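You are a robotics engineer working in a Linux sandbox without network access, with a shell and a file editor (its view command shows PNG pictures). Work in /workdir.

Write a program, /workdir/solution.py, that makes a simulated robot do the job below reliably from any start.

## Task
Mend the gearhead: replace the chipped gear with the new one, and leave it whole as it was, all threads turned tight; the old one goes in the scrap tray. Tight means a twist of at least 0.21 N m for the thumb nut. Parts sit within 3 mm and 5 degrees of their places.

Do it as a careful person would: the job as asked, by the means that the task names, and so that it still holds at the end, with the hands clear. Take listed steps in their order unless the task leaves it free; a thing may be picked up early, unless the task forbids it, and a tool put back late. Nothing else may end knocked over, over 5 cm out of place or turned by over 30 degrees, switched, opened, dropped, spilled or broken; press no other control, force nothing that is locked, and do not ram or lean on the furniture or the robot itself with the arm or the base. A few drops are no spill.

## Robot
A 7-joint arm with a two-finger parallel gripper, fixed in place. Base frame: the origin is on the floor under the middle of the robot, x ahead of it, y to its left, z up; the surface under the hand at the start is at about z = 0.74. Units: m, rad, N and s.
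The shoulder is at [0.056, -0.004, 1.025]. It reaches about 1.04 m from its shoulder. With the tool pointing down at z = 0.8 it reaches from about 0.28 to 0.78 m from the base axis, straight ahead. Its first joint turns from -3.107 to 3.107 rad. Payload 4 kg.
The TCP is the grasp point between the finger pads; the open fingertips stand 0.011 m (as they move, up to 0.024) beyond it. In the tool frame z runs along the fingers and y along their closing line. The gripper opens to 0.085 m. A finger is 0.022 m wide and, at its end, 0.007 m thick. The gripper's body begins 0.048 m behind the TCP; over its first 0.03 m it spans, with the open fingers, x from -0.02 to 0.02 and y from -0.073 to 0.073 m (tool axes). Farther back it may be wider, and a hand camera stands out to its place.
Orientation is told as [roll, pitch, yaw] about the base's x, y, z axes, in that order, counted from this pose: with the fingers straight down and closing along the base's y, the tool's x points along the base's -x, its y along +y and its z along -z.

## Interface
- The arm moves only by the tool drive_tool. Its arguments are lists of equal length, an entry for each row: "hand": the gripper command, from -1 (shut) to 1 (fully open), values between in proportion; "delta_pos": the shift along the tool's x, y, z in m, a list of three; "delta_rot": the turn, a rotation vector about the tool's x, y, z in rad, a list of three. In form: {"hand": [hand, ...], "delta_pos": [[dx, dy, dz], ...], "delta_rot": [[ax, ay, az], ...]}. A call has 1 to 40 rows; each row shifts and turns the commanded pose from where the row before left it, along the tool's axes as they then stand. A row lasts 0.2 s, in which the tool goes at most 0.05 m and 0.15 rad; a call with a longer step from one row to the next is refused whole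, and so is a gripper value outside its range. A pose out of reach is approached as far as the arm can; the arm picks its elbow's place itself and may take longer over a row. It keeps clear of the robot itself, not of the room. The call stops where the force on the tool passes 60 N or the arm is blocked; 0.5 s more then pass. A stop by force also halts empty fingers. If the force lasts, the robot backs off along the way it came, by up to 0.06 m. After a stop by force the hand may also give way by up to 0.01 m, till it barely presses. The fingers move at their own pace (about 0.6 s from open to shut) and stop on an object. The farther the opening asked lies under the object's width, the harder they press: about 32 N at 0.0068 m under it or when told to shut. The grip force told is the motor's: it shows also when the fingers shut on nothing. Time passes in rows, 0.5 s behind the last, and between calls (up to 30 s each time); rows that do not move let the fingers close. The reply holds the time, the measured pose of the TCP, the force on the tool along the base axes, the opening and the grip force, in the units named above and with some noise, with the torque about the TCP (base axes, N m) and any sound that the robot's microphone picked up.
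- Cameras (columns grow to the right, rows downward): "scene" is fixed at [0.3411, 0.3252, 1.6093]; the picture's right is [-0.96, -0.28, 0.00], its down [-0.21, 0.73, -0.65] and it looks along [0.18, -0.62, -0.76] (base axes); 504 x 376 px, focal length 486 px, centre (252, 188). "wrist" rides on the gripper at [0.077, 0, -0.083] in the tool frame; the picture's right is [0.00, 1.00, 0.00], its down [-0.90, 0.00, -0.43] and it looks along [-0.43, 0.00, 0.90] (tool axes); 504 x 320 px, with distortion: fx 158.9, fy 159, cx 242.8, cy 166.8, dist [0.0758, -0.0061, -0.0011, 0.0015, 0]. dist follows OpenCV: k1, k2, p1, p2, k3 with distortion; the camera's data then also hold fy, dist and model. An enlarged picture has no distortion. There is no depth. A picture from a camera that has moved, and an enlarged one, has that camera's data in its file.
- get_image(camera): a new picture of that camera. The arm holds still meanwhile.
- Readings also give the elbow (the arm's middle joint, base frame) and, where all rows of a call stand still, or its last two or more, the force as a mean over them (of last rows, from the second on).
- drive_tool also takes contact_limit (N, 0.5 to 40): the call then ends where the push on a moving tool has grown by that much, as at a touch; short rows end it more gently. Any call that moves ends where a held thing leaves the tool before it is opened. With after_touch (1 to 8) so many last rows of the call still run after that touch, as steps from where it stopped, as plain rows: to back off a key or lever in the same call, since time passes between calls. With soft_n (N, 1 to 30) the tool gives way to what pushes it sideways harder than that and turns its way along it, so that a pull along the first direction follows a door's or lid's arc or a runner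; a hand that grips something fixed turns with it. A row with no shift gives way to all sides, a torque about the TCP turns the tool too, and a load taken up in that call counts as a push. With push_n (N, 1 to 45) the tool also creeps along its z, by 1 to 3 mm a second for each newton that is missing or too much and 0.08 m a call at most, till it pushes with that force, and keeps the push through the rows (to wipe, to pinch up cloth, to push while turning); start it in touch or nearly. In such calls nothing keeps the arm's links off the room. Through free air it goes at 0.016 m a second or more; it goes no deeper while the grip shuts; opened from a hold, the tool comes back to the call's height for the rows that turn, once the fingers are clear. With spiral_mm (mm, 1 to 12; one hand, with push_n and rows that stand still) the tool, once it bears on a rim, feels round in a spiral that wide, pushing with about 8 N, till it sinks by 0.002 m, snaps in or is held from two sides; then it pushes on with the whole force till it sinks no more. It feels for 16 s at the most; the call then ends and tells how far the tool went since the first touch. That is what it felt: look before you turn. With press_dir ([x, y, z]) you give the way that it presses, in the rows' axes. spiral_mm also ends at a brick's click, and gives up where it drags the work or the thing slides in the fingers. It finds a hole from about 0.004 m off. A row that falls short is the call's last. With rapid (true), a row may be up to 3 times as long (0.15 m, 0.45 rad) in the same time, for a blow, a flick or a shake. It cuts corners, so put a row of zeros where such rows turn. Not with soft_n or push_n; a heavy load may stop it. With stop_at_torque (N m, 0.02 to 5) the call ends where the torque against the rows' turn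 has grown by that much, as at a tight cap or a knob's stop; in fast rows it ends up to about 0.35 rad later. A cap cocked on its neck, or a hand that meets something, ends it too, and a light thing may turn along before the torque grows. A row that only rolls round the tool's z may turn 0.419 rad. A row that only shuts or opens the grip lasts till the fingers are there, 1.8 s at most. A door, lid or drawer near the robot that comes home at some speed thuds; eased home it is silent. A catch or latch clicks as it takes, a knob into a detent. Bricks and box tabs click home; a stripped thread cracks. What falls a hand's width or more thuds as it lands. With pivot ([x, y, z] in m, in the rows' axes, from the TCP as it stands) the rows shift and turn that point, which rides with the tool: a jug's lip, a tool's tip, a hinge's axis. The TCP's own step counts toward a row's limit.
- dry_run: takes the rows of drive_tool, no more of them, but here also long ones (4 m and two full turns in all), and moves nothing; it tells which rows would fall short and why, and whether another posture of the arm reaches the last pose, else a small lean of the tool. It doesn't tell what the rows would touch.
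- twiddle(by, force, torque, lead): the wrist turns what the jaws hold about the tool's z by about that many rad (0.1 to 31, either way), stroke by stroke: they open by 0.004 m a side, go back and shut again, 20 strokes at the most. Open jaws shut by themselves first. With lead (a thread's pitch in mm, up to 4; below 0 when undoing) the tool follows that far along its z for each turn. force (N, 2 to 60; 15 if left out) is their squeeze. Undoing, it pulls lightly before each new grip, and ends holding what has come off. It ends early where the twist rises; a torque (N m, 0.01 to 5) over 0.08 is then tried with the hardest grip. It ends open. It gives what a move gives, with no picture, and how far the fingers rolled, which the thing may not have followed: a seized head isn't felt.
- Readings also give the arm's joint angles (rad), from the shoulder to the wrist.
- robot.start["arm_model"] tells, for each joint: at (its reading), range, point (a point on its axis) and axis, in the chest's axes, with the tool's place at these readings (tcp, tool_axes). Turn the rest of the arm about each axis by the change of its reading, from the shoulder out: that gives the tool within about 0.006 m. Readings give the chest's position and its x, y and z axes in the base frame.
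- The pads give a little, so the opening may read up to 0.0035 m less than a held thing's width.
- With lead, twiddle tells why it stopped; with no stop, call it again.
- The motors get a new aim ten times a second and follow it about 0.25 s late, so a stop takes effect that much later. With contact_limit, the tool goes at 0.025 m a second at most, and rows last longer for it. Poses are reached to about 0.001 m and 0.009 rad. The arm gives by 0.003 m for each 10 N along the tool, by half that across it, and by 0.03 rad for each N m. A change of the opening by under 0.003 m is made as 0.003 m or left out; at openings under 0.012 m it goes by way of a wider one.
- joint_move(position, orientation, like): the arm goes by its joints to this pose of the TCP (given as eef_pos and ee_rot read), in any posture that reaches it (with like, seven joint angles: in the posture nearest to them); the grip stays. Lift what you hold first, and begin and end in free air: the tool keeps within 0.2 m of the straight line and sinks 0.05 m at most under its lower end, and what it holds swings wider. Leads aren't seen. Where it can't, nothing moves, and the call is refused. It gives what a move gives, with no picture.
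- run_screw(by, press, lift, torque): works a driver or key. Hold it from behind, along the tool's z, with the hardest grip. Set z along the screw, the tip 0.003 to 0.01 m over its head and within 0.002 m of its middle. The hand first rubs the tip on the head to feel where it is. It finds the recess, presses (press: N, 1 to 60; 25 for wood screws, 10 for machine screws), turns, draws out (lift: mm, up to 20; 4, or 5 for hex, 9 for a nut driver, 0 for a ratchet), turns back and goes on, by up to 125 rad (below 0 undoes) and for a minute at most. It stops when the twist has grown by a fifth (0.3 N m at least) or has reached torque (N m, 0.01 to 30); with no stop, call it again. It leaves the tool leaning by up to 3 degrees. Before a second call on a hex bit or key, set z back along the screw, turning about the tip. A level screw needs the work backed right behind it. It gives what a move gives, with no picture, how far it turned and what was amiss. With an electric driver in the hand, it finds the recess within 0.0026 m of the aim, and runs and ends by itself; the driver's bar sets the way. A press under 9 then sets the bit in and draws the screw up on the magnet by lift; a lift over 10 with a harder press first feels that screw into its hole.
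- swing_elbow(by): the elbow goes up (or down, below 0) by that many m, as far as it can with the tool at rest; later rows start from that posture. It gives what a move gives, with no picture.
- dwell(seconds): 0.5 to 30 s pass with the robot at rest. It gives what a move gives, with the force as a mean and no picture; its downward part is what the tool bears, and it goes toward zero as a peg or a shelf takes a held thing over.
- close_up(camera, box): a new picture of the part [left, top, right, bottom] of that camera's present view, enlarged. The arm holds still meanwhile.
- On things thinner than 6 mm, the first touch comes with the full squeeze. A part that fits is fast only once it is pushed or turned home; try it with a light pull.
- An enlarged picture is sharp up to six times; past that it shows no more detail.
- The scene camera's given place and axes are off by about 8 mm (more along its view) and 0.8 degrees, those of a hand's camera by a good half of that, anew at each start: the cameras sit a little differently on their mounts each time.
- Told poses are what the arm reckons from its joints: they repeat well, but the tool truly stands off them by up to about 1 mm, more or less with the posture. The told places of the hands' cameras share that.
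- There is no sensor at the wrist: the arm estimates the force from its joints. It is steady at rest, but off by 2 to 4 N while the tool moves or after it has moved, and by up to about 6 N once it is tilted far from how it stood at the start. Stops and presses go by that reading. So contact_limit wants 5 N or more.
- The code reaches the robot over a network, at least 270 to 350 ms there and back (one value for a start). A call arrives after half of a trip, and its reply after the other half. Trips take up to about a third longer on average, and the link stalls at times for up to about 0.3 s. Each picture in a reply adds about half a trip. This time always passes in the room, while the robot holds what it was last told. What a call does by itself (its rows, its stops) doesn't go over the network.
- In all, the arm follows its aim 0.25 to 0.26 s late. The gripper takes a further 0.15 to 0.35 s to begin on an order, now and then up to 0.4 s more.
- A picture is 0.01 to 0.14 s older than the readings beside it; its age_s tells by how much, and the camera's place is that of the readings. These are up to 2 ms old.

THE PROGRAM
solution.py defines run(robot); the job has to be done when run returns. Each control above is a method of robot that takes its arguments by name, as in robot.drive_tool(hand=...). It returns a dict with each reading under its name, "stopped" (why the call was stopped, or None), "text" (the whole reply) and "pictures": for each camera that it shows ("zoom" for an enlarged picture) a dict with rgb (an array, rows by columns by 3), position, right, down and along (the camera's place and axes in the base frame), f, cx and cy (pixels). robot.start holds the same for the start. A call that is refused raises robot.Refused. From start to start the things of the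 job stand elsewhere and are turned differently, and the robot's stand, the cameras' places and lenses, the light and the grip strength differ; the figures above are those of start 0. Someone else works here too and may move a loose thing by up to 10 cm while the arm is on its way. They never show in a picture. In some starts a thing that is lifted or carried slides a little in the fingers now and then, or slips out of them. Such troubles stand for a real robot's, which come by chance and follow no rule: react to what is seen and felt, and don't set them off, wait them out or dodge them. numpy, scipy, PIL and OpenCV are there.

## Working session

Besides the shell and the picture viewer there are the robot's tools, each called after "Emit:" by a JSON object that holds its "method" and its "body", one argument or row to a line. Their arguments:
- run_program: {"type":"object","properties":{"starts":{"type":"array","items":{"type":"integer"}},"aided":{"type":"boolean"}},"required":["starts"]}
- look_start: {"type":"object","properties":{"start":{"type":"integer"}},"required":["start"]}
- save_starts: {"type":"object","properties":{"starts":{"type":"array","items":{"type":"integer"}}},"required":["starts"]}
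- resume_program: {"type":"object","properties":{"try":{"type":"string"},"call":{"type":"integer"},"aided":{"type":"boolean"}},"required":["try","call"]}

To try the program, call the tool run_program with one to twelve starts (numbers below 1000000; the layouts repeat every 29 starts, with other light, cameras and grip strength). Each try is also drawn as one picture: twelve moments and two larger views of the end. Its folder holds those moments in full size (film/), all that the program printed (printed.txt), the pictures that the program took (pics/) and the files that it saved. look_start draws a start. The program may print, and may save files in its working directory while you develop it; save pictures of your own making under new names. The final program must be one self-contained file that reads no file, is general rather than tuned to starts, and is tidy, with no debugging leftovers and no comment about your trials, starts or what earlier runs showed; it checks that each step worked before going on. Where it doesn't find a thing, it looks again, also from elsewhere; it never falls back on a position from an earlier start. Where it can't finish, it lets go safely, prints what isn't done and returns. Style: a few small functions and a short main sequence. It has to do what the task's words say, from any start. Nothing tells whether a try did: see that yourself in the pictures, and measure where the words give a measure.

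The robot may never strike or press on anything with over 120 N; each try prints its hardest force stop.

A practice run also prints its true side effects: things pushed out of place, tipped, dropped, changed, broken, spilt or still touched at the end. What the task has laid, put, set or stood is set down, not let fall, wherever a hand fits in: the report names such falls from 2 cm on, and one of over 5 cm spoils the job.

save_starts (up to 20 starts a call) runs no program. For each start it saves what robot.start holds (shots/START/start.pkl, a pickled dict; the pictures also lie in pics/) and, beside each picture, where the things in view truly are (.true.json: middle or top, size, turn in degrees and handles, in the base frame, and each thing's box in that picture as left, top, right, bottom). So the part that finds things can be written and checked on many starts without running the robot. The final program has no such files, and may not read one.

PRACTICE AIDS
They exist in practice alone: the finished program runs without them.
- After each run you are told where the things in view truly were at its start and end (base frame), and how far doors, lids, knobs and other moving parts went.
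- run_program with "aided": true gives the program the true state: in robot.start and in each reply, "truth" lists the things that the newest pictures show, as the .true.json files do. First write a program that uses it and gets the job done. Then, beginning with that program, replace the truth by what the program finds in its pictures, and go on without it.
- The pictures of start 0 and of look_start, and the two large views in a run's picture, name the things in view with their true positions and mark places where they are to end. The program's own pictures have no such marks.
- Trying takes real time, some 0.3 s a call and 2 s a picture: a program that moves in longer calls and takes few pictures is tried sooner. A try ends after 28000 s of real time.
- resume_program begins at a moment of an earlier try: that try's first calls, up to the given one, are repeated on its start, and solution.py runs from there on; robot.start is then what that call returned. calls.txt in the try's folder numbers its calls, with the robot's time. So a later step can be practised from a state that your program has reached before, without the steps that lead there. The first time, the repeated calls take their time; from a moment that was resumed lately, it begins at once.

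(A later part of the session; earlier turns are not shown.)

```bash
cd /workdir && ls && wc -l src/* && cat build.sh && cat src/a_vision.py
```

```text
aided.py
bare.py
big.py
build.sh
cal2.py
cal3.py
cal4.py
col.py
coll.py
drops.py
geo0.py
geo1.py
glob1.py
lay.py
lg.sh
lib0.py
lib1.py
loc.py
mont.py
ob.py
ol.py
ov.py
parts.py
pics
pm.py
rect0.py
rings.py
runs
s1.py
s2.py
s3.py
s4.py
shots
slips.py
solution.py
src
start0
t1.py
t2.py
t3.py
t4.py
t5.py
t6.py
tmp
tr.py
vt.py
  514 src/a_vision.py
  146 src/b_arm.py
  275 src/c_bench.py
  387 src/d_job.py
   65 src/x_drop.py
    6 src/x_stage1.py
   35 src/x_stats.py
  172 src/z_dev.py
 1600 total
#!/bin/bash
# build.sh [extra files]
cd /workdir
cat src/a_vision.py src/b_arm.py src/c_bench.py src/d_job.py "$@" > solution.py
python3 -c "import ast;ast.parse(open('solution.py').read())" && wc -l solution.py
"""Mend the gearhead: take it apart, swap the chipped gear for the new one, and build it up again.

Everything is found with the wrist camera, by fitting the edges of a model of each part to
enlarged pictures. Poses are 4 x 4 matrices in the base frame. A part's origin is the middle of
its foot; the gearhead's is on the table, with x along it towards the dressing wheel.
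"""
from contextlib import suppress
from dataclasses import dataclass
from functools import lru_cache
from itertools import product

import cv2
import numpy as np
from numpy.linalg import inv, norm
from scipy.ndimage import maximum_filter1d
from scipy.spatial import ConvexHull
from scipy.spatial.transform import Rotation

PI = np.pi


# ---------------------------------------------------------------- poses

def pose(position=(0, 0, 0), turn=(0, 0, 0)):
    result = np.eye(4)
    result[:3, :3], result[:3, 3] = Rotation.from_rotvec(turn).as_matrix(), position
    return result


def shift(x=0.0, y=0.0, z=0.0):
    return pose((x, y, z))


def spin(angle):
    return pose(turn=(0, 0, angle))


def apply(frame, points):
    return points @ np.swapaxes(frame[..., :3, :3], -1, -2) + frame[..., None, :3, 3]


def turn_of(frame):
    return Rotation.from_matrix(frame[:3, :3]).as_rotvec()


def nudged(frame, change):
    """The frame shifted by change[:3] and turned about its origin by change[3:] (base axes)."""
    return pose(frame[:3, 3] + change[:3], change[3:]) @ pose(turn=turn_of(frame))


def wrap(angle, period=2 * PI):
    return (angle + period / 2) % period - period / 2


def heading(frame):
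    return np.arctan2(frame[1, 0], frame[0, 0])


def tilt(frame):
    return np.arccos(np.clip(frame[2, 2], -1, 1))


def at_height(frame, z):
    """The frame moved up or down to this height."""
    return shift(z=z - frame[2, 3]) @ frame


def apart(a, b):
    return norm(a[:2, 3] - b[:2, 3])


# ---------------------------------------------------------------- shapes

def circle(radius, x=0.0):
    angles = np.linspace(0, 2 * PI, 24, endpoint=False)
    return np.c_[x + radius * np.cos(angles), radius * np.sin(angles)]


def slab(length, width, corner):
    x, y = length / 2, width / 2
    half = np.array([(x, corner - y), (x, y - corner), (x - corner, y), (corner - x, y)])
    return np.vstack([half, -half])


def cog(teeth):
    """The outline of a gear of module 2.5 mm, with a tooth on its x axis."""
    pitch = teeth * 0.00125
    flank = np.array([(pitch - 0.0031, 0.0022), (pitch - 0.0005, 0.002), (pitch + 0.0023, 0.0008)])
    tooth = np.vstack([flank * (1, -1), flank[::-1]])
    return np.vstack([tooth @ spin(2 * PI * k / teeth)[:2, :2].T for k in range(teeth)])


def prism(outline, bottom, top):
    return np.array([(x, y, z) for z in (bottom, top) for x, y in outline])


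def planes(corners):
    return np.unique(ConvexHull(corners).equations.round(6), axis=0)


def hidden(eye, points, solids):
    """Which points lie in or behind one of the convex solids, as seen from the eye."""
    result = np.zeros(len(points), bool)
    for solid in solids:
        start = solid[:, :3] @ eye + solid[:, 3] + 0.0002
        slope = (points - eye) @ solid[:, :3].T + 1e-12
        enter = np.where(slope < 0, -start / slope, 0).max(1)
        leave = np.where(slope > 0, -start / slope, 1).min(1)
        result |= enter < leave
    return result


def along(outline, z, shown=(-1, 1)):
    """Rows of edges that run round an outline at this height."""
    rows = []
    for a, b in zip(outline, np.roll(outline, -1, 0)):
        count = int(np.ceil(norm(b - a) / 0.005))
        way = (b - a) / norm(b - a)
        rows += [(*(a + (b - a) * (k + 0.5) / count), z, *way, 0, *shown) for k in range(count)]
    return rows


def inside(outline, holes):
    """Some points well within an outline and clear of its holes."""
    def depth(rim, point):
        return cv2.pointPolygonTest((rim * 1000).astype("f4"), tuple(point * 1000), True)

    tries = np.random.default_rng(0).uniform(outline.min(0), outline.max(0), (200, 2))
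    return [p for p in tries if depth(outline, p) > 1.8 and all(depth(hole, p) < -1.8 for hole in holes)][:24]


class Shape:
    """Upright prisms, each given as (outline, bottom, top, colour, holes on top, holes below).

    The first is its body. It looks the same when turned by its period; 0 means that it is round.
    Rows of edges hold a point, the edge's direction, and from where it shows, as a range within -1
    (straight below) to 1 (above). Rows of spots hold a point on a face, its normal and its colour.
    """

    def __init__(self, period, *prisms):
        self.period, self.prisms = period, prisms
        self.blocks, self.solids, edges, spots = [], [], [], []
        for outline, bottom, top, colour, *openings in prisms:
            toothed = len(outline) > 24
            core = circle(norm(outline, axis=1).min()) if toothed else outline
            self.blocks.append(prism(outline, bottom, top))
            self.solids.append(planes(prism(core, bottom, top)))
            for z, side, holes in ((bottom, -1, openings[-1]), (top, 1, openings[0])):
                edges += along(outline, z, sorted((side, -side / (1 + toothed))))
                edges += [row for hole in holes for row in along(hole, z, sorted((side, 0.15 * side)))]
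                spots += [(*point, z, 0, 0, side, colour) for point in inside(core, holes)]
            spots += [(x, y, z, dy, -dx, 0, colour) for x, y, z, dx, dy, *_ in along(core, (bottom + top) / 2)]
        self.edges, self.spots = np.array(edges), np.array(spots)
        self.points = np.vstack([self.edges[:, :3], self.spots[:, :3], np.zeros(3)])
        self.radius, self.middle = norm(self.edges[:, :2], axis=1).max(), self.blocks[0].mean(0)
        self.long = self.radius > 0.05

    def edges_from(self, eye):
        """The edges that show from this point, the outlines of walls included; none lies on another."""
        above = (eye - self.middle)[2] / norm(eye - self.middle)
        rows = [self.edges[(self.edges[:, 6] <= above) & (above <= self.edges[:, 7])]]
        for outline, bottom, top, *_ in self.prisms if abs(above) < 0.7 else ():
            rays = (outline - eye[:2]) @ (1, 1j)
            ends = outline[np.angle(rays / rays.mean()).argsort()[[0, -1]]]
            rows += [(*end, z, 0, 0, 1, -1, 1) for end in ends for z in np.arange(bottom + 0.0007, top, 0.001)]
        rows = np.vstack(rows)
        rows = rows[~hidden(eye, rows[:, :3], self.solids)]
        rays = rows[:, :3] - eye
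        cells = rays * norm(self.middle - eye) / norm(rays, axis=1, keepdims=True) // 0.001
        return rows[np.sort(np.unique(cells @ (1, 1e4, 1e8), return_index=True)[1])]

    def spots_from(self, eye):
        """The spots on faces that are turned to this point."""
        rays = eye - self.spots[:, :3]
        rows = self.spots[(rays * self.spots[:, 3:6]).sum(1) > 0.6 * norm(rays, axis=1)]
        return rows[~hidden(eye, rows[:, :3], self.solids)]

    def turns(self, step, span=np.inf):
        """Turns about z that move the rim step by step, by up to span either way."""
        count = int(np.ceil(min(self.period / 2 * self.radius, span) / step - 0.5))
        return [spin(k * step / self.radius) for k in range(-count, count + 1)]

    def tumbles(self):
        """The ways in which it may lie after a fall, as poses with its middle at the origin."""
        rolls = np.arange(-10 * self.long, 11) * PI / 10
        rolls = rolls[np.abs(rolls) < 1.6] if len(self.prisms) == 1 else rolls
        if self.long:
            turns = list(product(rolls, np.linspace(-0.45, 0.45, 7), np.arange(0, PI, 0.1)))
        else:
            turns = [(roll, 0, yaw) for roll in rolls for yaw in np.arange(0, 2 * PI, 0.3 / (np.sin(roll) + 0.04))]
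        return [pose(turn=turn) @ shift(*-self.middle) for turn in Rotation.from_euler("xyz", turns).as_rotvec()]

    def centre(self, place):
        return apply(place, self.middle[None])[0]

    def resting(self, place):
        """It as it is turned in this place, with its middle over the origin and nothing below that."""
        return shift(*-self.centre(place)[:2], -apply(place, self.points)[:, 2].min()) @ place

    def either_way(self, place):
        """The place and, if the shape is long, the same with its ends swapped."""
        return [place, place @ spin(PI)][:1 + self.long]

    def placed(self, x, z):
        """The prisms of this shape, moved to become part of a larger one."""
        return [(outline + (x, 0), bottom + z, top + z, colour, [hole + (x, 0) for hole in holes])
                for outline, bottom, top, colour, holes, *_ in self.prisms]


PALE, DARK, RED, GOLD, BROWN = range(5)
STUD_X, SHAFT_X, WHEEL_X = 0.076, -0.007, 0.0355
GEAR_Z, COVER_Z, SPACER_Z, PLATE_Z, NUT_Z = 0.022, 0.034, 0.044, 0.062, 0.071
SHAFT_TOP, STUD_TOP, TRAY_FLOOR = 0.058, 0.083, 0.004
BORE = [circle(0.0043)]
STUD_HOLES = [circle(0.0047, STUD_X), circle(0.0047, -STUD_X)]

NUT = Shape(0, (circle(0.0148), 0.005, 0.016, DARK, BORE), (circle(0.0088), 0, 0.005, DARK, [circle(0.005)]))
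SPACER = Shape(0, (circle(0.009), 0, 0.012, PALE, BORE))
NEW_GEAR, OLD_GEAR = [
    Shape(PI / 8, (cog(16), 0, 0.010, colour, BORE), (circle(0.011), 0.010, 0.022, colour, BORE))
    for colour in (GOLD, BROWN)]
PLATE = Shape(2 * PI, (slab(0.176, 0.042, 0.010), 0, 0.009, GOLD,
                       STUD_HOLES + [circle(0.011, SHAFT_X), circle(0.0138, WHEEL_X)]))
COVER = Shape(2 * PI, (slab(0.176, 0.062, 0.008), 0, 0.028, RED, STUD_HOLES + [circle(0.011, WHEEL_X)],
                       STUD_HOLES + [slab(0.126, 0.054, 0.007)]),
              (circle(0.010, SHAFT_X), 0.028, 0.047, RED, []))
TRAY = Shape(PI, (slab(0.130, 0.100, 0.004), 0, 0.035, GOLD, []),
             (slab(0.1225, 0.0925, 0.003), TRAY_FLOOR, 0.035, GOLD, []))
HOUSING = Shape(PI, (slab(0.225, 0.090, 0.001), 0, 0.010, PALE, []),
                (slab(0.176, 0.062, 0.008), 0.010, COVER_Z, RED, []))
PINS = Shape(2 * PI, *[(circle(radius, x), GEAR_Z, top, PALE, []) for radius, x, top in (
    (0.004, STUD_X, STUD_TOP), (0.004, -STUD_X, STUD_TOP),
    (0.004, SHAFT_X, SHAFT_TOP), (0.011, WHEEL_X, SHAFT_TOP))])
GEARHEAD = Shape(2 * PI, *HOUSING.prisms, *COVER.placed(0, COVER_Z), *PLATE.placed(0, PLATE_Z),
                 *NUT.placed(STUD_X, NUT_Z), *NUT.placed(-STUD_X, NUT_Z))


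def fingertip(opening):
    """How far the fingertips stand beyond the TCP; they swing on links 57 mm long."""
    return np.sqrt(0.05715 ** 2 - (opening / 2 - 0.0054) ** 2) - 0.0327


@lru_cache(None)
def hand_blocks(millimetres):
    """The corners of convex blocks that hold the fingers and the palm (tool frame)."""
    y, z = millimetres / 2000, fingertip(millimetres / 1000)
    profiles = [(0.0115, [(y, z), (y + 0.008, z), (y, z - 0.04), (y + 0.016, z - 0.04)]),
                (0.015, [(y + 0.008, z - 0.02), (y + 0.012, z - 0.02), (y + 0.003, z - 0.05),
                         (y + 0.034, z - 0.05)]),
                (0.02, [(y + 0.002, z - 0.04), (y + 0.03, z - 0.045), (0.073, -0.07), (0.008, -0.08)]),
                (0.02, [(0, -0.048), (0.04, -0.048), (0, -0.08), (0.04, -0.08)])]
    return np.array([[(front * x, side * y, z) for y, z in profile for front in (1, -1)]
                     for x, profile in profiles for side in (1, -1)])


@lru_cache(None)
def hand_points(millimetres):
    """Points all over the hand, its camera and the wrist (tool frame)."""
    camera = prism(slab(0.05, 0.095, 0.005) + (0.075, 0), -0.11, -0.072)
    wrist = prism(slab(0.09, 0.09, 0.025), -0.3, -0.085)
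    return np.vstack([(block * share + block[:, None] * (1 - share)).reshape(-1, 3)
                      for block in (*hand_blocks(millimetres), camera, wrist) for share in (0.25, 0.5)])


# ---------------------------------------------------------------- seeing

def camera_pose(picture):
    axes = np.c_[picture["right"], picture["down"], picture["along"]]
    return pose(picture["position"], Rotation.from_matrix(axes).as_rotvec())


class View:
    """An undistorted wrist picture, with the poses of the camera and of the tool that bore it."""

    def __init__(self, picture, told_mount, mount, opening):
        self.tool = camera_pose(picture) @ inv(told_mount)
        self.camera = self.tool @ mount
        self.f, self.centre = picture["f"], np.array([picture["cx"], picture["cy"]]) - 0.5
        self.rgb = cv2.GaussianBlur(picture["rgb"].astype("f4"), (0, 0), 0.8)
        self.size = np.array(self.rgb.shape[1::-1])
        self.hand, self.open = [], np.ones(self.rgb.shape[:2], "f4")
        for block in apply(self.tool, hand_blocks(round(opening * 1000))):
            self.hand.append(planes(block))
            cv2.fillConvexPoly(self.open, cv2.convexHull(self.pixels(block).astype("i4")), 0)
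        self.open[[0, -1]] = self.open[:, [0, -1]] = 0
        tone = np.sqrt(self.rgb + 8) * 20
        dx, dy = cv2.Sobel(tone, -1, 1, 0) / 8, cv2.Sobel(tone, -1, 0, 1) / 8
        self.slopes = np.dstack([(dx * dx).mean(2), (dx * dy).mean(2), (dy * dy).mean(2)])
        self.faint = max(1.0, 2.5 * np.median(np.sqrt(self.slopes[..., 0] + self.slopes[..., 2])))

    def pixels(self, points, camera=None):
        local = apply(inv(self.camera if camera is None else camera), points)
        return local[..., :2] / np.maximum(local[..., 2:], 0.01) * self.f + self.centre

    def grain(self, points):
        """Metres per pixel at these points."""
        return np.maximum((points - self.camera[:3, 3]) @ self.camera[:3, 2], 0.01) / self.f

    def shows(self, points):
        pixels = self.pixels(points)
        framed = ((pixels > 2) & (pixels < self.size - 3)).all(1)
        return framed & ~hidden(self.camera[:3, 3], points, self.hand)

    def eye(self, place):
        """Where the camera is, in the axes of a place."""
        return (inv(place) @ self.camera)[:3, 3]

    def colours(self):
        """For each pixel, how well it suits each of the five colours (0 to 1)."""
        r, g, b = np.moveaxis(self.rgb, 2, 0) + 10
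        bright = np.maximum(r, b) / np.percentile(np.maximum(r, b), 80)
        yellow, glare = (g - b) / r, ramp(g, 195, 225) * ramp(g / np.median(g), 1.05, 1.25)
        red, plain = ramp((r - g) / r, 0.35, 0.5), ramp((r - b) / r, 0.4, 0.25)
        warm = ramp(yellow, 0.04, 0.15) * (1 - red)
        gold = warm * np.maximum(ramp(yellow, 0.22, 0.28), ramp(bright, 0.6, 0.8))
        brown = warm * ramp(yellow, 0.36, 0.28) * ramp(bright, 0.95, 0.75)
        return np.dstack([plain * ramp(bright, 0.25, 0.45), plain * ramp(bright, 0.8, 0.6), red,
                          np.maximum(gold, 0.8 * glare), brown])


def ramp(values, none, full):
    return np.clip((values - none) / (full - none), 0, 1)


def contrast(slopes, normals):
    """The strength of edges with these normals, less that of edges square to them."""
    x, y = normals[..., 0], normals[..., 1]
    across = np.maximum(slopes[..., 0] * x * x + 2 * slopes[..., 1] * x * y + slopes[..., 2] * y * y, 0)
    along = np.maximum(slopes[..., 0] + slopes[..., 2] - across, 0)
    return np.sqrt(across) - np.sqrt(along)


def sample(image, pixels):
    return cv2.remap(image, pixels.astype("f4"), None, cv2.INTER_LINEAR)


def area(points):
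    return cv2.contourArea(cv2.convexHull(points.astype("f4")))


def thinned(rows, count):
    return rows[np.linspace(0, len(rows) - 1, min(count, len(rows))).astype(int)]


class Matcher:
    """Rates rough places of a shape by its edges and colours, each allowed to be a step off."""

    def __init__(self, view, step, about):
        self.view, self.step = view, step
        spread = np.ones((2 * int(round(0.5 * step / view.grain(about))) + 1,) * 2, np.uint8)
        normals = [np.array([-np.sin(a), np.cos(a)]) for a in np.arange(12) * PI / 12]
        strong = [contrast(view.slopes, normal) / view.faint for normal in normals]
        self.edges = np.dstack([cv2.dilate(ramp(s, 0.5, 3.5), spread) for s in strong])
        self.colours = view.colours()

    def read(self, maps, pixels, layer):
        """The mean of the maps at each row of pixels, leaving out those behind the hand."""
        x, y = np.moveaxis(np.clip(pixels.round().astype(int), 0, self.view.size - 1), -1, 0)
        seen = self.view.open[y, x]
        return (maps[y, x, layer] * seen).sum(1) / np.maximum(seen.sum(1), 0.4 * seen.shape[1])

    def rate(self, shape, place, offsets):
        """A score from 0 to 1 for the shape at this place, moved by each of the offsets.

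        A narrow outline fits many things, so it counts for less.
        """
        view, offsets = self.view, offsets[:, None]
        edges, spots = thinned(shape.edges_from(view.eye(place)), 120), thinned(shape.spots_from(view.eye(place)), 40)
        scores = np.zeros(len(offsets))
        if len(spots) and len(edges):
            pixels = view.pixels(apply(place, spots[:, :3]) + offsets)
            scores = self.read(self.colours, pixels, spots[:, 6].astype(int))
            likely = scores > 0.4
            points = apply(place, edges[:, :3]) + offsets[likely]
            pixels = view.pixels(points)
            way = view.pixels(points + 0.001 * edges[:, 3:6] @ place[:3, :3].T) - pixels
            layer = (np.arctan2(way[..., 1], way[..., 0]) * 12 / PI).round().astype(int) % 12
            scores[~likely] = 0
            scores[likely] *= self.read(self.edges, pixels, layer)
        seen = view.pixels(apply(place, shape.blocks[0])) * view.grain(place[:3, 3])
        return scores * min(area(seen) / area(shape.blocks[0][:, :2]), 1) ** 0.4


def grid(span, step, depth=0.0):
    across = np.arange(-round(span / step), round(span / step) + 1) * step
    levels = np.linspace(-depth, depth, 2 * round(depth / step / 2) + 1) if depth else [0]
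    return np.stack(np.meshgrid(across, across, levels), -1).reshape(-1, 3)


def search(view, shape, places, offsets, step, count, possible=lambda place: True, askew=PI):
    """The best matches among the places, each moved by the offsets, that lie apart or that much askew."""
    matcher = Matcher(view, step, places[0][:3, 3])
    scores = np.array([matcher.rate(shape, place, offsets) for place in places])
    found = []
    for k, n in zip(*np.unravel_index(np.argsort(-scores, axis=None)[:3000], scores.shape)):
        if len(found) == count or scores[k, n] < 0.15:
            break
        place = shift(*offsets[n]) @ places[k]
        differs = (norm((shape.centre(place) - shape.centre(other))[:2]) > 0.6 * shape.radius
                   or tilt(inv(other) @ place) > askew for other in found)
        if all(differs) and possible(place):
            found.append(place)
    return found


class Trace:
    """The picture's edges that lie within reach of a shape's edges, and how far off they are."""

    def __init__(self, view, shape, place, reach):
        edges = shape.edges_from(view.eye(place))
        self.whole = len(edges)
        edges = edges[view.shows(apply(place, edges[:, :3]))]
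        if len(edges) < 12:
            edges = shape.edges[:1]
        points = apply(place, edges[:, :3])
        self.view, self.points, self.grain = view, edges[:, :3], view.grain(points)
        pixels = view.pixels(points)
        way = view.pixels(points + 0.0001 * edges[:, 3:6] @ place[:3, :3].T) - pixels
        self.normals = way[:, ::-1] * (1, -1) / (norm(way, axis=1)[:, None] + 1e-9)
        steps = np.linspace(-1, 1, 41)
        offsets = np.maximum(reach / self.grain, 2.0)[:, None] * steps
        probes = pixels[:, None] + self.normals[:, None] * offsets[..., None]
        profile = contrast(sample(view.slopes, probes), self.normals[:, None]) / view.faint
        peaks = (profile > 1) & (profile >= np.roll(profile, 1, 1)) & (profile >= np.roll(profile, -1, 1))
        peaks[:, [0, -1]] = False
        nearest = (peaks * np.abs(profile) ** 0.3 * np.exp(-steps ** 2)).argmax(1)
        self.found, self.targets = peaks.any(1), probes[np.arange(len(nearest)), nearest]

    def misfit(self, place, camera=None):
        pixels = self.view.pixels(apply(place, self.points), camera)
        return ((pixels - self.targets) * self.normals).sum(1) * self.grain * self.found

    def agrees(self, place):
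        return self.found & (np.abs(self.misfit(place)) < np.maximum(0.0005, self.grain))


def solve(misfit, give, noise):
    """The small change that best removes the misfit; give tells how freely each number moves."""
    change, stiffness = np.zeros(len(give)), 1 / np.square(give)
    for _ in range(3):
        errors = misfit(change)
        slopes = np.stack([misfit(change + 1e-5 * e) - errors for e in np.eye(len(give))]) / 1e-5
        weighted = slopes / (noise ** 2 + errors ** 2)
        change -= np.linalg.solve(weighted @ slopes.T + np.diag(stiffness),
                                  weighted @ errors + stiffness * change)
    return change


FREE = (0.003, 0.003, 0.002, 0.03, 0.03, 0.05)
LEVEL = (0.003, 0.003, 1e-7, 1e-7, 1e-7, 0.05)


def refine(view, shape, place, give, reaches=(0.003, 0.002, 0.0012, 0.0008)):
    """Snap a shape onto the picture's edges. Gives the share of them that agree, and the pose."""
    for reach in reaches:
        trace = Trace(view, shape, place, reach)
        place = nudged(place, solve(lambda c: trace.misfit(nudged(place, c)), give, reach / 4))
    return trace.agrees(place).sum() / max(len(trace.points), 0.4 * trace.whole, 12), place


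def fit(view, shape, guesses, span, depth, give=FREE):
    """The best fit of a shape within span and depth of the guesses, as (agreement, pose)."""
    step = max(0.0025 if shape.long else 0.0015, span / 10)
    places = [guess @ turn for guess in guesses for turn in shape.turns(step, span)]
    matches = search(view, shape, places, grid(span, step, depth), step, 2)
    return best(refine(view, shape, place, give) for place in matches + guesses[:1])


def fit_tumbled(view, shape, guess, span, possible):
    """The best fit of a shape that lies any way up, with its middle within span of the guess's."""
    step = 0.005 if shape.long else 0.002
    places = [shift(*shape.centre(guess)) @ tumble for tumble in shape.tumbles()]
    matches = search(view, shape, places, grid(span, step, 0.6 * span), step, 12, possible, 0.4)
    reaches = (step, step, 0.003, 0.002, 0.002, 0.0012, 0.0008)
    fits = [refine(view, shape, place, np.multiply(FREE, 3), reaches)
            for match in matches + [guess] for place in shape.either_way(match)]
    return max(fits, key=lambda fit: (fit[0] * possible(fit[1]) - 0.4) * len(shape.edges_from(view.eye(fit[1]))))


def best(fits):
    return max(fits, key=lambda result: result[0])


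def calibrate(views, frame, mount):
    """The gearhead's pose and the camera's true place on the hand, from views all round."""
    def traces(places, reach):
        return [Trace(view, GEARHEAD, place, reach) for view, place in zip(views, places)]

    def misfit(change):
        moved, camera = nudged(frame, change[:6]), mount @ pose(change[6:9], change[9:])
        return np.concatenate([trace.misfit(moved, trace.view.tool @ camera) for trace in found])

    found = traces([fit(view, GEARHEAD, [frame], 0.02, 0.012)[1] for view in views], 0.001)
    for noise in (0.01, 0.001, 0.0003, 0.0002, 0.0002):
        change = solve(misfit, LEVEL + (0.005,) * 6, noise)
        frame, mount = nudged(frame, change[:6]), mount @ pose(change[6:9], change[9:])
        for view in views:
            view.camera = view.tool @ mount
        if noise < 0.0005:
            found = traces([frame] * len(views), 0.0012)
    return np.concatenate([trace.agrees(frame) for trace in found]).mean(), frame, mount


def bare_table(view, ground, known):
    """Which points of a grid show plain table: the largest stretch near its middle, and those known."""
    pixels = view.pixels(ground)
    edges = np.sqrt(view.slopes[..., 0] + view.slopes[..., 2]) > 1.5 * view.faint
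    plain = sample(cv2.erode(view.open * ~edges, np.ones((3, 3))), pixels) > 0.99
    x, y = np.indices(plain.shape) - len(plain) // 2
    core = cv2.erode(plain.astype(np.uint8), np.ones((11, 11)))
    labels = cv2.connectedComponents(core)[1]
    near = labels[(core > 0) & (np.hypot(x, y) < len(plain) / 7)]
    table = np.isin(labels, [np.bincount(near, minlength=1).argmax(), *np.unique(labels[known])])
    return cv2.dilate(table * core, np.ones((11, 11))) > 0
```

```bash
cd /workdir && cat src/b_arm.py
```

```text
# ---------------------------------------------------------------- moving

class Trouble(Exception):
    """A step did not go as it should."""


class Lost(Exception):
    """A thing is nowhere to be seen."""


DOWN = pose(turn=(0, PI, 0))
WIDEST, WRIST, REACH, ROLL = 0.085, 0.31, 0.725, 2.7


def hanging(position, yaw):
    """The tool's pose when it points straight down."""
    return pose(position, (0, 0, yaw)) @ DOWN


def lean_and_yaw(tool):
    axis = np.cross((0, 0, -1), tool[:3, 2])
    lean = axis / max(norm(axis), 1e-9) * tilt(tool @ DOWN)
    return lean, heading(pose(turn=-lean) @ tool @ DOWN)


class Arm:
    """The robot, driven by poses. Its aim is the pose that it was last told to take."""

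    def __init__(self, robot):
        self.robot, self.reading, self.opening, self.slipped = robot, robot.start, WIDEST, False
        self.lens, self.aim = robot.start["pictures"]["wrist"], self.tool
        self.told_mount = self.mount = inv(self.tool) @ camera_pose(self.lens)
        self.shoulder = np.add(robot.start["chest position"], robot.start["arm_model"]["point"][1])

    @property
    def tool(self):
        turn = Rotation.from_euler("xyz", self.reading["ee_rot"]).as_rotvec()
        return pose(self.reading["eef_pos"], turn) @ DOWN

    def wrist(self, tool):
        return tool[:3, 3] - WRIST * tool[:3, 2] - self.shoulder

    def reaches(self, tool):
        return norm(self.wrist(tool)) < REACH and norm(self.wrist(tool)[:2]) > 0.22

    def last_joint(self, tool):
        """About what the last joint would read at this pose."""
        def roll(at):
            return lean_and_yaw(at)[1] - np.arctan2(*self.wrist(at)[1::-1])

        return wrap(self.reading["joint angles"][6] + roll(tool) - roll(self.tool))

    def wound(self, tool, low, high):
        """The pose, rolled as little as it takes to bring the last joint between these angles."""
        joint = self.last_joint(tool)
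        return tool @ spin(joint - np.clip(joint, low, high))

    def leaned(self, tool, pivot, spare=0.0):
        """The pose leaned outward about the pivot till it is in reach, with height to spare."""
        axis = np.cross(pivot - self.shoulder, (0, 0, 1))
        for angle in np.arange(0, 0.9, 0.03):
            result = pose(pivot, axis / norm(axis) * angle) @ shift(*-pivot) @ tool
            if norm(self.wrist(shift(z=spare) @ result)) < REACH:
                break
        return result

    def line(self, start, end, step):
        """Poses from start to end, turning the way that keeps the last joint in its range."""
        (lean, yaw), (end_lean, end_yaw) = lean_and_yaw(start), lean_and_yaw(end)
        roll, way = self.last_joint(end) - self.last_joint(start), end[:3, 3] - start[:3, 3]
        turn = roll + wrap(end_yaw - yaw - roll)
        count = int(max(norm(way) / step, np.hypot(turn, norm(end_lean - lean)) / 0.13)) + 1
        return [pose(start[:3, 3] + way * t, lean + (end_lean - lean) * t) @ spin(yaw + turn * t) @ DOWN
                for t in np.arange(1, count + 1) / count]

    def rows(self, poses):
        steps = [inv(a) @ b for a, b in zip([self.aim] + poses, poses)]
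        return {"hand": [self.opening / WIDEST * 2 - 1] * len(steps),
                "delta_pos": [step[:3, 3].tolist() for step in steps],
                "delta_rot": [turn_of(step).round(7).tolist() for step in steps]}

    def manages(self, tool):
        """Whether the joints allow the way to this pose, and down to it from a little above."""
        way = self.line(self.aim, shift(z=0.035) @ tool, 0.1)[::-3][::-1] + [tool]
        return "short" not in self.robot.dry_run(**self.rows(way))["text"]

    def drive(self, poses, **options):
        """Go through the poses, a row for each. Tells whether a limit in the options was met."""
        for first in range(0, len(poses), 40):
            batch = poses[first:first + 40]
            self.reading = self.robot.drive_tool(**self.rows(batch), **options)
            why, self.aim = self.reading["stopped"], batch[-1]
            astray = norm(self.tool[:3, 3] - self.aim[:3, 3]) > 0.012
            if why or astray or "push_n" in options:
                self.aim = self.tool
            if why and "left the tool" in why:
                self.slipped = True
                raise Trouble("it slipped out of the fingers")
            if why and options:
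                return True
            if why or astray and "push_n" not in options:
                raise Trouble(why or "the arm fell short of its aim")
        return False

    def follow(self, poses, step=0.045, **options):
        """Go straight from pose to pose. The aim is then drawn a little toward the reading."""
        rows = [row for a, b in zip([self.aim] + poses, poses) for row in self.line(a, b, step)]
        touched = self.drive(rows, **options)
        error = inv(self.aim) @ self.tool
        self.aim = self.aim @ pose(error[:3, 3] / 4, turn_of(error) / 4)
        return touched

    def lift(self, height, step=0.045, **options):
        return self.follow([shift(z=height) @ self.aim], step, **options)

    def roll(self, angle, **options):
        """Turn about the tool's z; a positive angle tightens a thread."""
        count = int(abs(angle) / 0.3) + 1
        return self.drive([self.aim @ spin(angle * (k + 1) / count) for k in range(count)], **options)

    def grip(self, opening):
        self.opening = opening
        self.drive([self.aim])
        return self.reading["opening"]

    def look(self, points=None):
        """An enlarged picture that frames the points, or else all that the camera sees."""
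        lens = self.lens
        size = np.array(lens["rgb"].shape[1::-1])
        middle, half = size / 2, size / 2
        if points is not None:
            local = apply(inv(self.tool @ self.mount), points)
            slopes = np.clip(local[:, :2] / np.maximum(local[:, 2:], 0.02), -2, 2)
            bulge = 1 + lens["dist"][0] * np.square(slopes).sum(1, keepdims=True)
            pixels = np.clip(slopes * bulge * lens["f"] + (lens["cx"], lens["cy"]), 0, size)
            half = size / 2 * max(*np.ptp(pixels, axis=0) / size, 1 / 6)
            middle = np.clip((pixels.min(0) + pixels.max(0)) / 2, half, size - half)
        box = np.r_[middle - half, middle + half].round().astype(int).tolist()
        picture = self.robot.close_up(camera="wrist", box=box)["pictures"]["zoom"]
        return View(picture, self.told_mount, self.mount, self.reading["opening"])

    def look_at(self, shape, place, span):
        corners = prism(slab(2 * span, 2 * span, 0), 0, 0)
        return self.look((apply(place, shape.points[::5])[:, None] + corners).reshape(-1, 3))
```

```bash
cd /workdir && cat src/c_bench.py
```

```text
# ---------------------------------------------------------------- knowing the bench

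TABLE_Z, HIGH = 0.74, 0.32
LEAFLET_X, LEAFLET_Y, LEAFLET_SLOPE, LEAFLET_TOP = 0.38, 0.07, 1.4, 0.27
EXIT_Y, CELL, ASKEW = 0.085, 0.003, 0.5
AXIS = np.arange(-250, 251) * CELL
GROUND = np.stack([*np.meshgrid(AXIS, AXIS), np.zeros((len(AXIS),) * 2)], -1)


@dataclass(eq=False)
class Thing:
    name: str
    shape: Shape
    sure: float                 # the share of its edges that must agree with a picture
    width: float = 0.0          # where the pads take it
    tips: float = 0.0           # the height of the fingertips over its foot
    place: np.ndarray = None    # where it was last
    seat: np.ndarray = None     # its place in the gearhead
    fell: bool = False          # whether it may lie any way up

    @property
    def opening(self):
        return min(self.width + 0.02, WIDEST)

    def seated(self, above=0.003):
        """Whether it is on its pins, and no higher than that over its seat."""
        offset = inv(self.seat) @ self.place
        square = not self.shape.long or abs(heading(offset)) < 0.05
        return square and tilt(offset) < 0.15 and norm(offset[:2, 3]) < 0.003 and offset[2, 3] < above


@dataclass
class Grip:
    tool: np.ndarray
    opening: float
    cost: float = 0.0


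def gearhead_guesses(arm):
    """Rough poses of the gearhead, as seen from here and then from all round."""
    height = TABLE_Z + HIGH
    tools = [at_height(arm.aim, max(height, arm.aim[2, 3]))]
    tools += [spin(a) @ hanging((0.5, 0, height), PI / 2) for a in (-0.8, 0, 0.8, -1.6, 1.6)]
    for tool in tools:
        arm.follow([tool])
        view = arm.look()
        middle = shift(*tool[:2, 3], TABLE_Z)
        places = [middle @ turn for turn in GEARHEAD.turns(0.01)]
        yield from search(view, GEARHEAD, places, grid(0.5, 0.01), 0.01, 2)


def viewpoint(arm, place, yaw):
    """A pose high over a place on the table, or as near to that as is easy to reach."""
    way = place[:2, 3] - arm.shoulder[:2]
    spot = arm.shoulder[:2] + way * np.clip(norm(way), 0.33, 0.6) / norm(way)
    return arm.wound(hanging((*spot, TABLE_Z + HIGH), yaw), -ROLL, ROLL)


def find_gearhead(arm):
    for guess in gearhead_guesses(arm):
        arm.follow([viewpoint(arm, guess, np.arctan2(guess[1, 3], guess[0, 3]) + PI / 2)])
        view = arm.look_at(GEARHEAD, guess, 0.035)
        agreement, frame = fit(view, GEARHEAD, [guess, guess @ spin(PI)], 0.03, 0.012)
        if agreement > 0.6:
            return pose((*frame[:2, 3], TABLE_Z), (0, 0, heading(frame)))
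    raise Trouble("the gearhead was not found")


def measure_gearhead(arm, frame):
    """Look at the gearhead from all round and touch it, which also calibrates the camera."""
    views = []
    for x, z, yaw in ((-0.09, 0.17, 0), (0.07, 0.16, 0), (0, 0.15, -0.8), (0, 0.15, PI / 2), (0, 0.15, PI)):
        tool = frame @ hanging((x, -0.01, z), PI + yaw)
        arm.follow([arm.leaned(tool, tool[:3, 3])])
        views.append(arm.look_at(GEARHEAD, frame, 0.005))
    agreement, frame, mount = calibrate(views, frame, arm.mount)
    if agreement < 0.5:
        raise Trouble("the gearhead could not be measured")
    touch = frame @ hanging((-0.04, 0, NUT_Z + fingertip(0)), PI)
    arm.opening = 0
    arm.follow([shift(z=0.05) @ touch, shift(z=0.012) @ touch])
    touched = arm.lift(-0.024, 0.0015, contact_limit=7)
    error = arm.tool[2, 3] - touch[2, 3] if touched else 0
    arm.mount = shift(z=-error) @ mount
    arm.lift(0.05)
    return shift(z=error) @ frame


class Bench:
    """Where things are, in and around the gearhead, and how to get about among them."""

    def __init__(self, arm, things):
        self.arm, self.things = arm, things
        self.frame = measure_gearhead(arm, find_gearhead(arm))
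        self.table, self.yaw = self.frame[2, 3], heading(self.frame) + PI
        self.held, self.in_hand, self.failed = None, None, []
        self.bare = self.clear = np.zeros(GROUND.shape[:2], bool)

    def local(self, place):
        return (inv(self.frame) @ place)[:3, 3]

    def on_gearhead(self, place):
        return (np.abs(self.local(place)[:2]) < (0.11, 0.045)).all()

    def cells(self, points):
        local = apply(inv(self.frame), points)[..., :2]
        return np.clip(((local - AXIS[0]) / CELL).round().astype("i4"), 0, len(AXIS) - 1)

    def relief(self, margin, without=None, wary=True):
        """A map of how high things stand, each grown by the margin.

        Only a wary map has the gearhead's pins and the tray. It takes for the leaflet whatever is
        behind the gearhead and neither plain table nor a known thing.
        """
        leaflet = np.clip((GROUND[..., 1] - LEAFLET_Y) * LEAFLET_SLOPE, 0, LEAFLET_TOP)
        heights = self.table + leaflet * (wary & ~self.clear)
        known = [(thing.shape, thing.place) for thing in self.things
                 if thing.place is not None and thing not in (without, self.held) and (wary or thing.width)]
        known += [(HOUSING, self.frame)] + wary * [(PINS, self.frame)]
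        blocks = [apply(place, block) for shape, place in known for block in shape.blocks]
        for block in sorted(blocks, key=lambda corners: corners[:, 2].max()):
            cv2.fillConvexPoly(heights, cv2.convexHull(self.cells(block)), block[:, 2].max())
        return cv2.dilate(heights, np.ones((2 * round(margin / CELL) + 1,) * 2, np.uint8))

    def overlap(self, relief, points):
        """How far the points would have to rise to be clear."""
        x, y = self.cells(points).T
        return (relief[y, x] - points[:, 2]).max()

    def easiest(self, grips, without=None):
        """The grip that is clear, in reach, nearest the usual one, and unlike those that have failed."""
        close, wide = self.relief(0, without), self.relief(0.003, without)

        def cost(grip):
            points = apply(grip.tool, hand_points(round(grip.opening * 1000)))
            lean, yaw = lean_and_yaw(grip.tool)
            awkward = not self.arm.reaches(grip.tool) or abs(self.arm.last_joint(grip.tool)) > ROLL
            failures = sum(apart(grip.tool, tool) < 0.015 and abs(grip.tool[:3, 1] @ tool[:3, 1]) > 0.95
                           for tool in self.failed)
            return (500 * max(self.overlap(close, points), 0) + 200 * max(self.overlap(wide, points), 0)
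                    + 30 * awkward + 5 * failures + 3 * norm(lean) + 0.3 * abs(wrap(yaw - self.yaw)) + grip.cost)

        for grip in sorted(grips, key=cost)[:15]:
            if self.arm.manages(grip.tool):
                return grip
        raise Trouble("it is out of reach")

    def travel(self, *targets):
        """Go through the targets, keeping the hand and its load as far above them as it takes."""
        arm, held = self.arm, self.held
        points = hand_points(round(arm.reading["opening"] * 1000))
        step, margin, least = (0.02, 0.012 + 0.02 * held.fell, 0.026) if held else (0.045, 0.022, 0.058)
        load = apply(self.in_hand, held.shape.points) if held else hand_points(round(arm.opening * 1000))
        points = np.vstack([points, load])
        relief = np.maximum(self.relief(0.012) + margin, self.table + least)
        way = [arm.aim] + [at for a, b in zip((arm.aim,) + targets, targets) for at in arm.line(a, b, 0.019)]
        clear = np.array([at[2, 3] + self.overlap(relief, apply(at, points)) for at in way])
        heights = np.maximum(maximum_filter1d(clear, 3), [at[2, 3] for at in way])
        heights = np.minimum(np.maximum.accumulate(heights), np.maximum.accumulate(heights[::-1])[::-1])
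        rise = heights[0] - arm.aim[2, 3]
        if rise > 0.003 and arm.lift(rise, 0.01, **({"contact_limit": 20} if held else {})):
            raise Trouble("it caught on something as it was lifted")
        way = [at_height(at, z) for at, z in zip(way, heights)]
        way = [arm.leaned(at, at[:3, 3]) for at in way]
        arm.follow(way[1:] if held else way[2:-1:2] + way[-1:], step)

    def survey(self):
        """Map the plain table round the gearhead."""
        self.travel(viewpoint(self.arm, self.frame @ shift(-0.1, -0.06), self.yaw + PI / 2))
        self.bare = bare_table(self.arm.look(), apply(self.frame, GROUND), self.bare)
        self.clear = self.bare | (np.abs(GROUND[..., 0]) > LEAFLET_X)

    def free_spots(self, part):
        """Places on the plain table with room for a part and the fingers, the best first.

        A good place is near, in front and out of the other parts' way; the way to it leads over nothing.
        """
        def grown(mask, length, width):
            return cv2.dilate(mask.astype(np.uint8), np.ones((int(width / CELL), int(length / CELL)))) > 0

        size = np.ptp(part.shape.points, axis=0)
        taken = self.relief(0) > self.table + 0.001
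        cramped = grown(taken | ~self.bare, max(size[0] + 0.044, 0.08), part.opening + 0.04)
        spots = GROUND[::5, ::5][~cramped[::5, ::5]]
        reach = norm((apply(self.frame, spots) - self.arm.shoulder)[:, :2], axis=1)
        spots = spots[(reach > 0.28) & (reach < 0.66)]
        exits = np.sign(spots) * (0, EXIT_Y, 0) + (self.local(part.seat)[0], 0, 0)
        ways = np.linspace(exits, spots, 30)
        x, y = self.cells(apply(self.frame, ways)).T
        over = grown(taken, size[0] + 0.015, size[1] + 0.015)[y, x].mean(1)
        in_way = (np.abs(spots) < size / 2 + (0.11, 0.125, 0)).all(1) | (spots[:, 1] > 0.03)
        cost = norm(spots - exits, axis=1) * (1 + 6 * over) + 0.5 * in_way
        return [self.frame @ shift(*spot) for spot in spots[cost.argsort()]]

    def could_lie(self, thing):
        """A test of whether a pose of a thing keeps out of the table and the other solid things."""
        relief = cv2.erode(self.relief(0, thing, wary=False), np.ones((3, 3)))
        return lambda place: self.overlap(relief, apply(place, thing.shape.points)) < 0.018 or (
            thing.seat is not None and apart(place, thing.seat) < 0.005 and place[2, 3] > thing.seat[2, 3] - 0.005)

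    def observe(self, thing, guess, span=0.012):
        """A thing's pose near a guess, in an enlarged picture from here, or None."""
        shape, possible = thing.shape, self.could_lie(thing)
        view = self.arm.look_at(shape, guess, span + 0.008 * thing.fell)
        if thing.fell:
            agreement, place = fit_tumbled(view, shape, guess, span + 0.004, possible)
        else:
            agreement, place = best(fit(view, shape, [way], span, span * 0.6) for way in shape.either_way(guess))
        on_pins = thing.seat is not None and apart(place, thing.seat) < 0.01
        level = thing.seat[2, 3] if on_pins else self.table
        if place[2, 3] < level + 0.0035 and tilt(place) < 0.1:
            flat = pose((*place[:2, 3], level), (0, 0, heading(place)))
            level_agreement, place = fit(view, shape, [flat], 0.005, 0, LEVEL)
            agreement = (agreement + level_agreement) / 2
        twin = any(other is not thing and other.shape is shape and other.place is not None
                   and apart(other.place, place) < 0.01 for other in self.things)
        sure = agreement > (0.74 if tilt(place) > ASKEW else thing.sure)
        return place if sure and possible(place) and not twin else None

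    def inspect(self, thing, guess):
        """Go close to where a thing should be, and note its place if it is there."""
        thing.place, self.arm.opening = guess, WIDEST
        self.clear = self.clear | (norm(GROUND - self.local(guess), axis=-1) < thing.shape.radius + 0.02)
        yaw = lean_and_yaw(self.grip_on(thing).tool)[1] if thing.width and not thing.fell else self.yaw
        top = apply(guess, thing.shape.points)[:, 2].max()
        tool = hanging((*thing.shape.centre(guess)[:2], top + 0.055 + 0.3 * thing.shape.radius), yaw)
        self.travel(self.arm.wound(self.arm.leaned(tool, guess[:3, 3], 0.03), -ROLL, ROLL))
        thing.place = self.observe(thing, guess)
        if thing.place is not None:
            thing.fell = tilt(thing.place) > ASKEW
        return thing.place is not None

    def locate(self, thing):
        """Find a thing: where it was, or else by searching the table from two sides, nearby first."""
        areas = [self.frame @ shift(x, y) for x in (0.2, 0, 0.4, -0.2, -0.4) for y in (-0.1, 0.1)]
        looks = []
        if thing.place is not None:
            last = shift(*thing.place[:2, 3], self.table)
            if self.inspect(thing, thing.place):
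                return
            areas.sort(key=lambda area: apart(area, last))
            looks = [(turn, last) for turn in (0, PI / 2, PI)]
        for turn, area in looks + list(product((0, PI / 2), areas)):
            thing.fell |= turn > 0 and thing.width > 0
            self.travel(viewpoint(self.arm, area, self.yaw + turn))
            places = [self.observe(thing, guess, 0.016) for guess in self.guesses(thing, area)]
            if any(self.inspect(thing, place) for place in places if place is not None):
                return
        raise Lost(f"the {thing.name} was not found")

    def guesses(self, thing, area):
        """Where a thing may be in this area, on the table or on what stands there."""
        shape, step = thing.shape, 0.007 if thing.shape.long else 0.003
        view = self.arm.look(apply(area, prism(slab(0.3, 0.3, 0), 0, 0.05)))
        offsets = grid(0.13, step)
        if thing.fell:
            x, y = self.cells(offsets + area[:3, 3]).T
            under = self.relief(0.012, thing, wary=False)[y, x] - self.table
            offsets = np.vstack([offsets[under > z - 0.02] + (0, 0, z) for z in np.arange(0, 0.09, 0.0155)])
        places = map(shape.resting, shape.tumbles()) if thing.fell else shape.turns(step)
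        count = 6 if thing.fell and not shape.long else 3
        return search(view, shape, [area @ place for place in places], offsets, step, count, self.could_lie(thing))

    def grip_on(self, part):
        """The best grip for taking a part, square on, that lies about upright."""
        grips, tips = [], part.place @ shift(z=part.tips)
        for yaw in np.arange(0, 2 * PI, PI if part.shape.long else PI / 12):
            tool = self.arm.leaned(tips @ hanging((0, 0, fingertip(part.width)), yaw), tips[:3, 3], 0.05)
            askew = inv(part.place) @ tool @ DOWN
            if abs(askew[2, 1]) < 0.05:
                tool = shift(z=0.011 * np.sin(tilt(askew))) @ tool
                grips += [Grip(tool, part.opening), Grip(tool @ shift(z=-0.003), part.width + 0.008, 1)]
        return self.easiest(grips, part)
```

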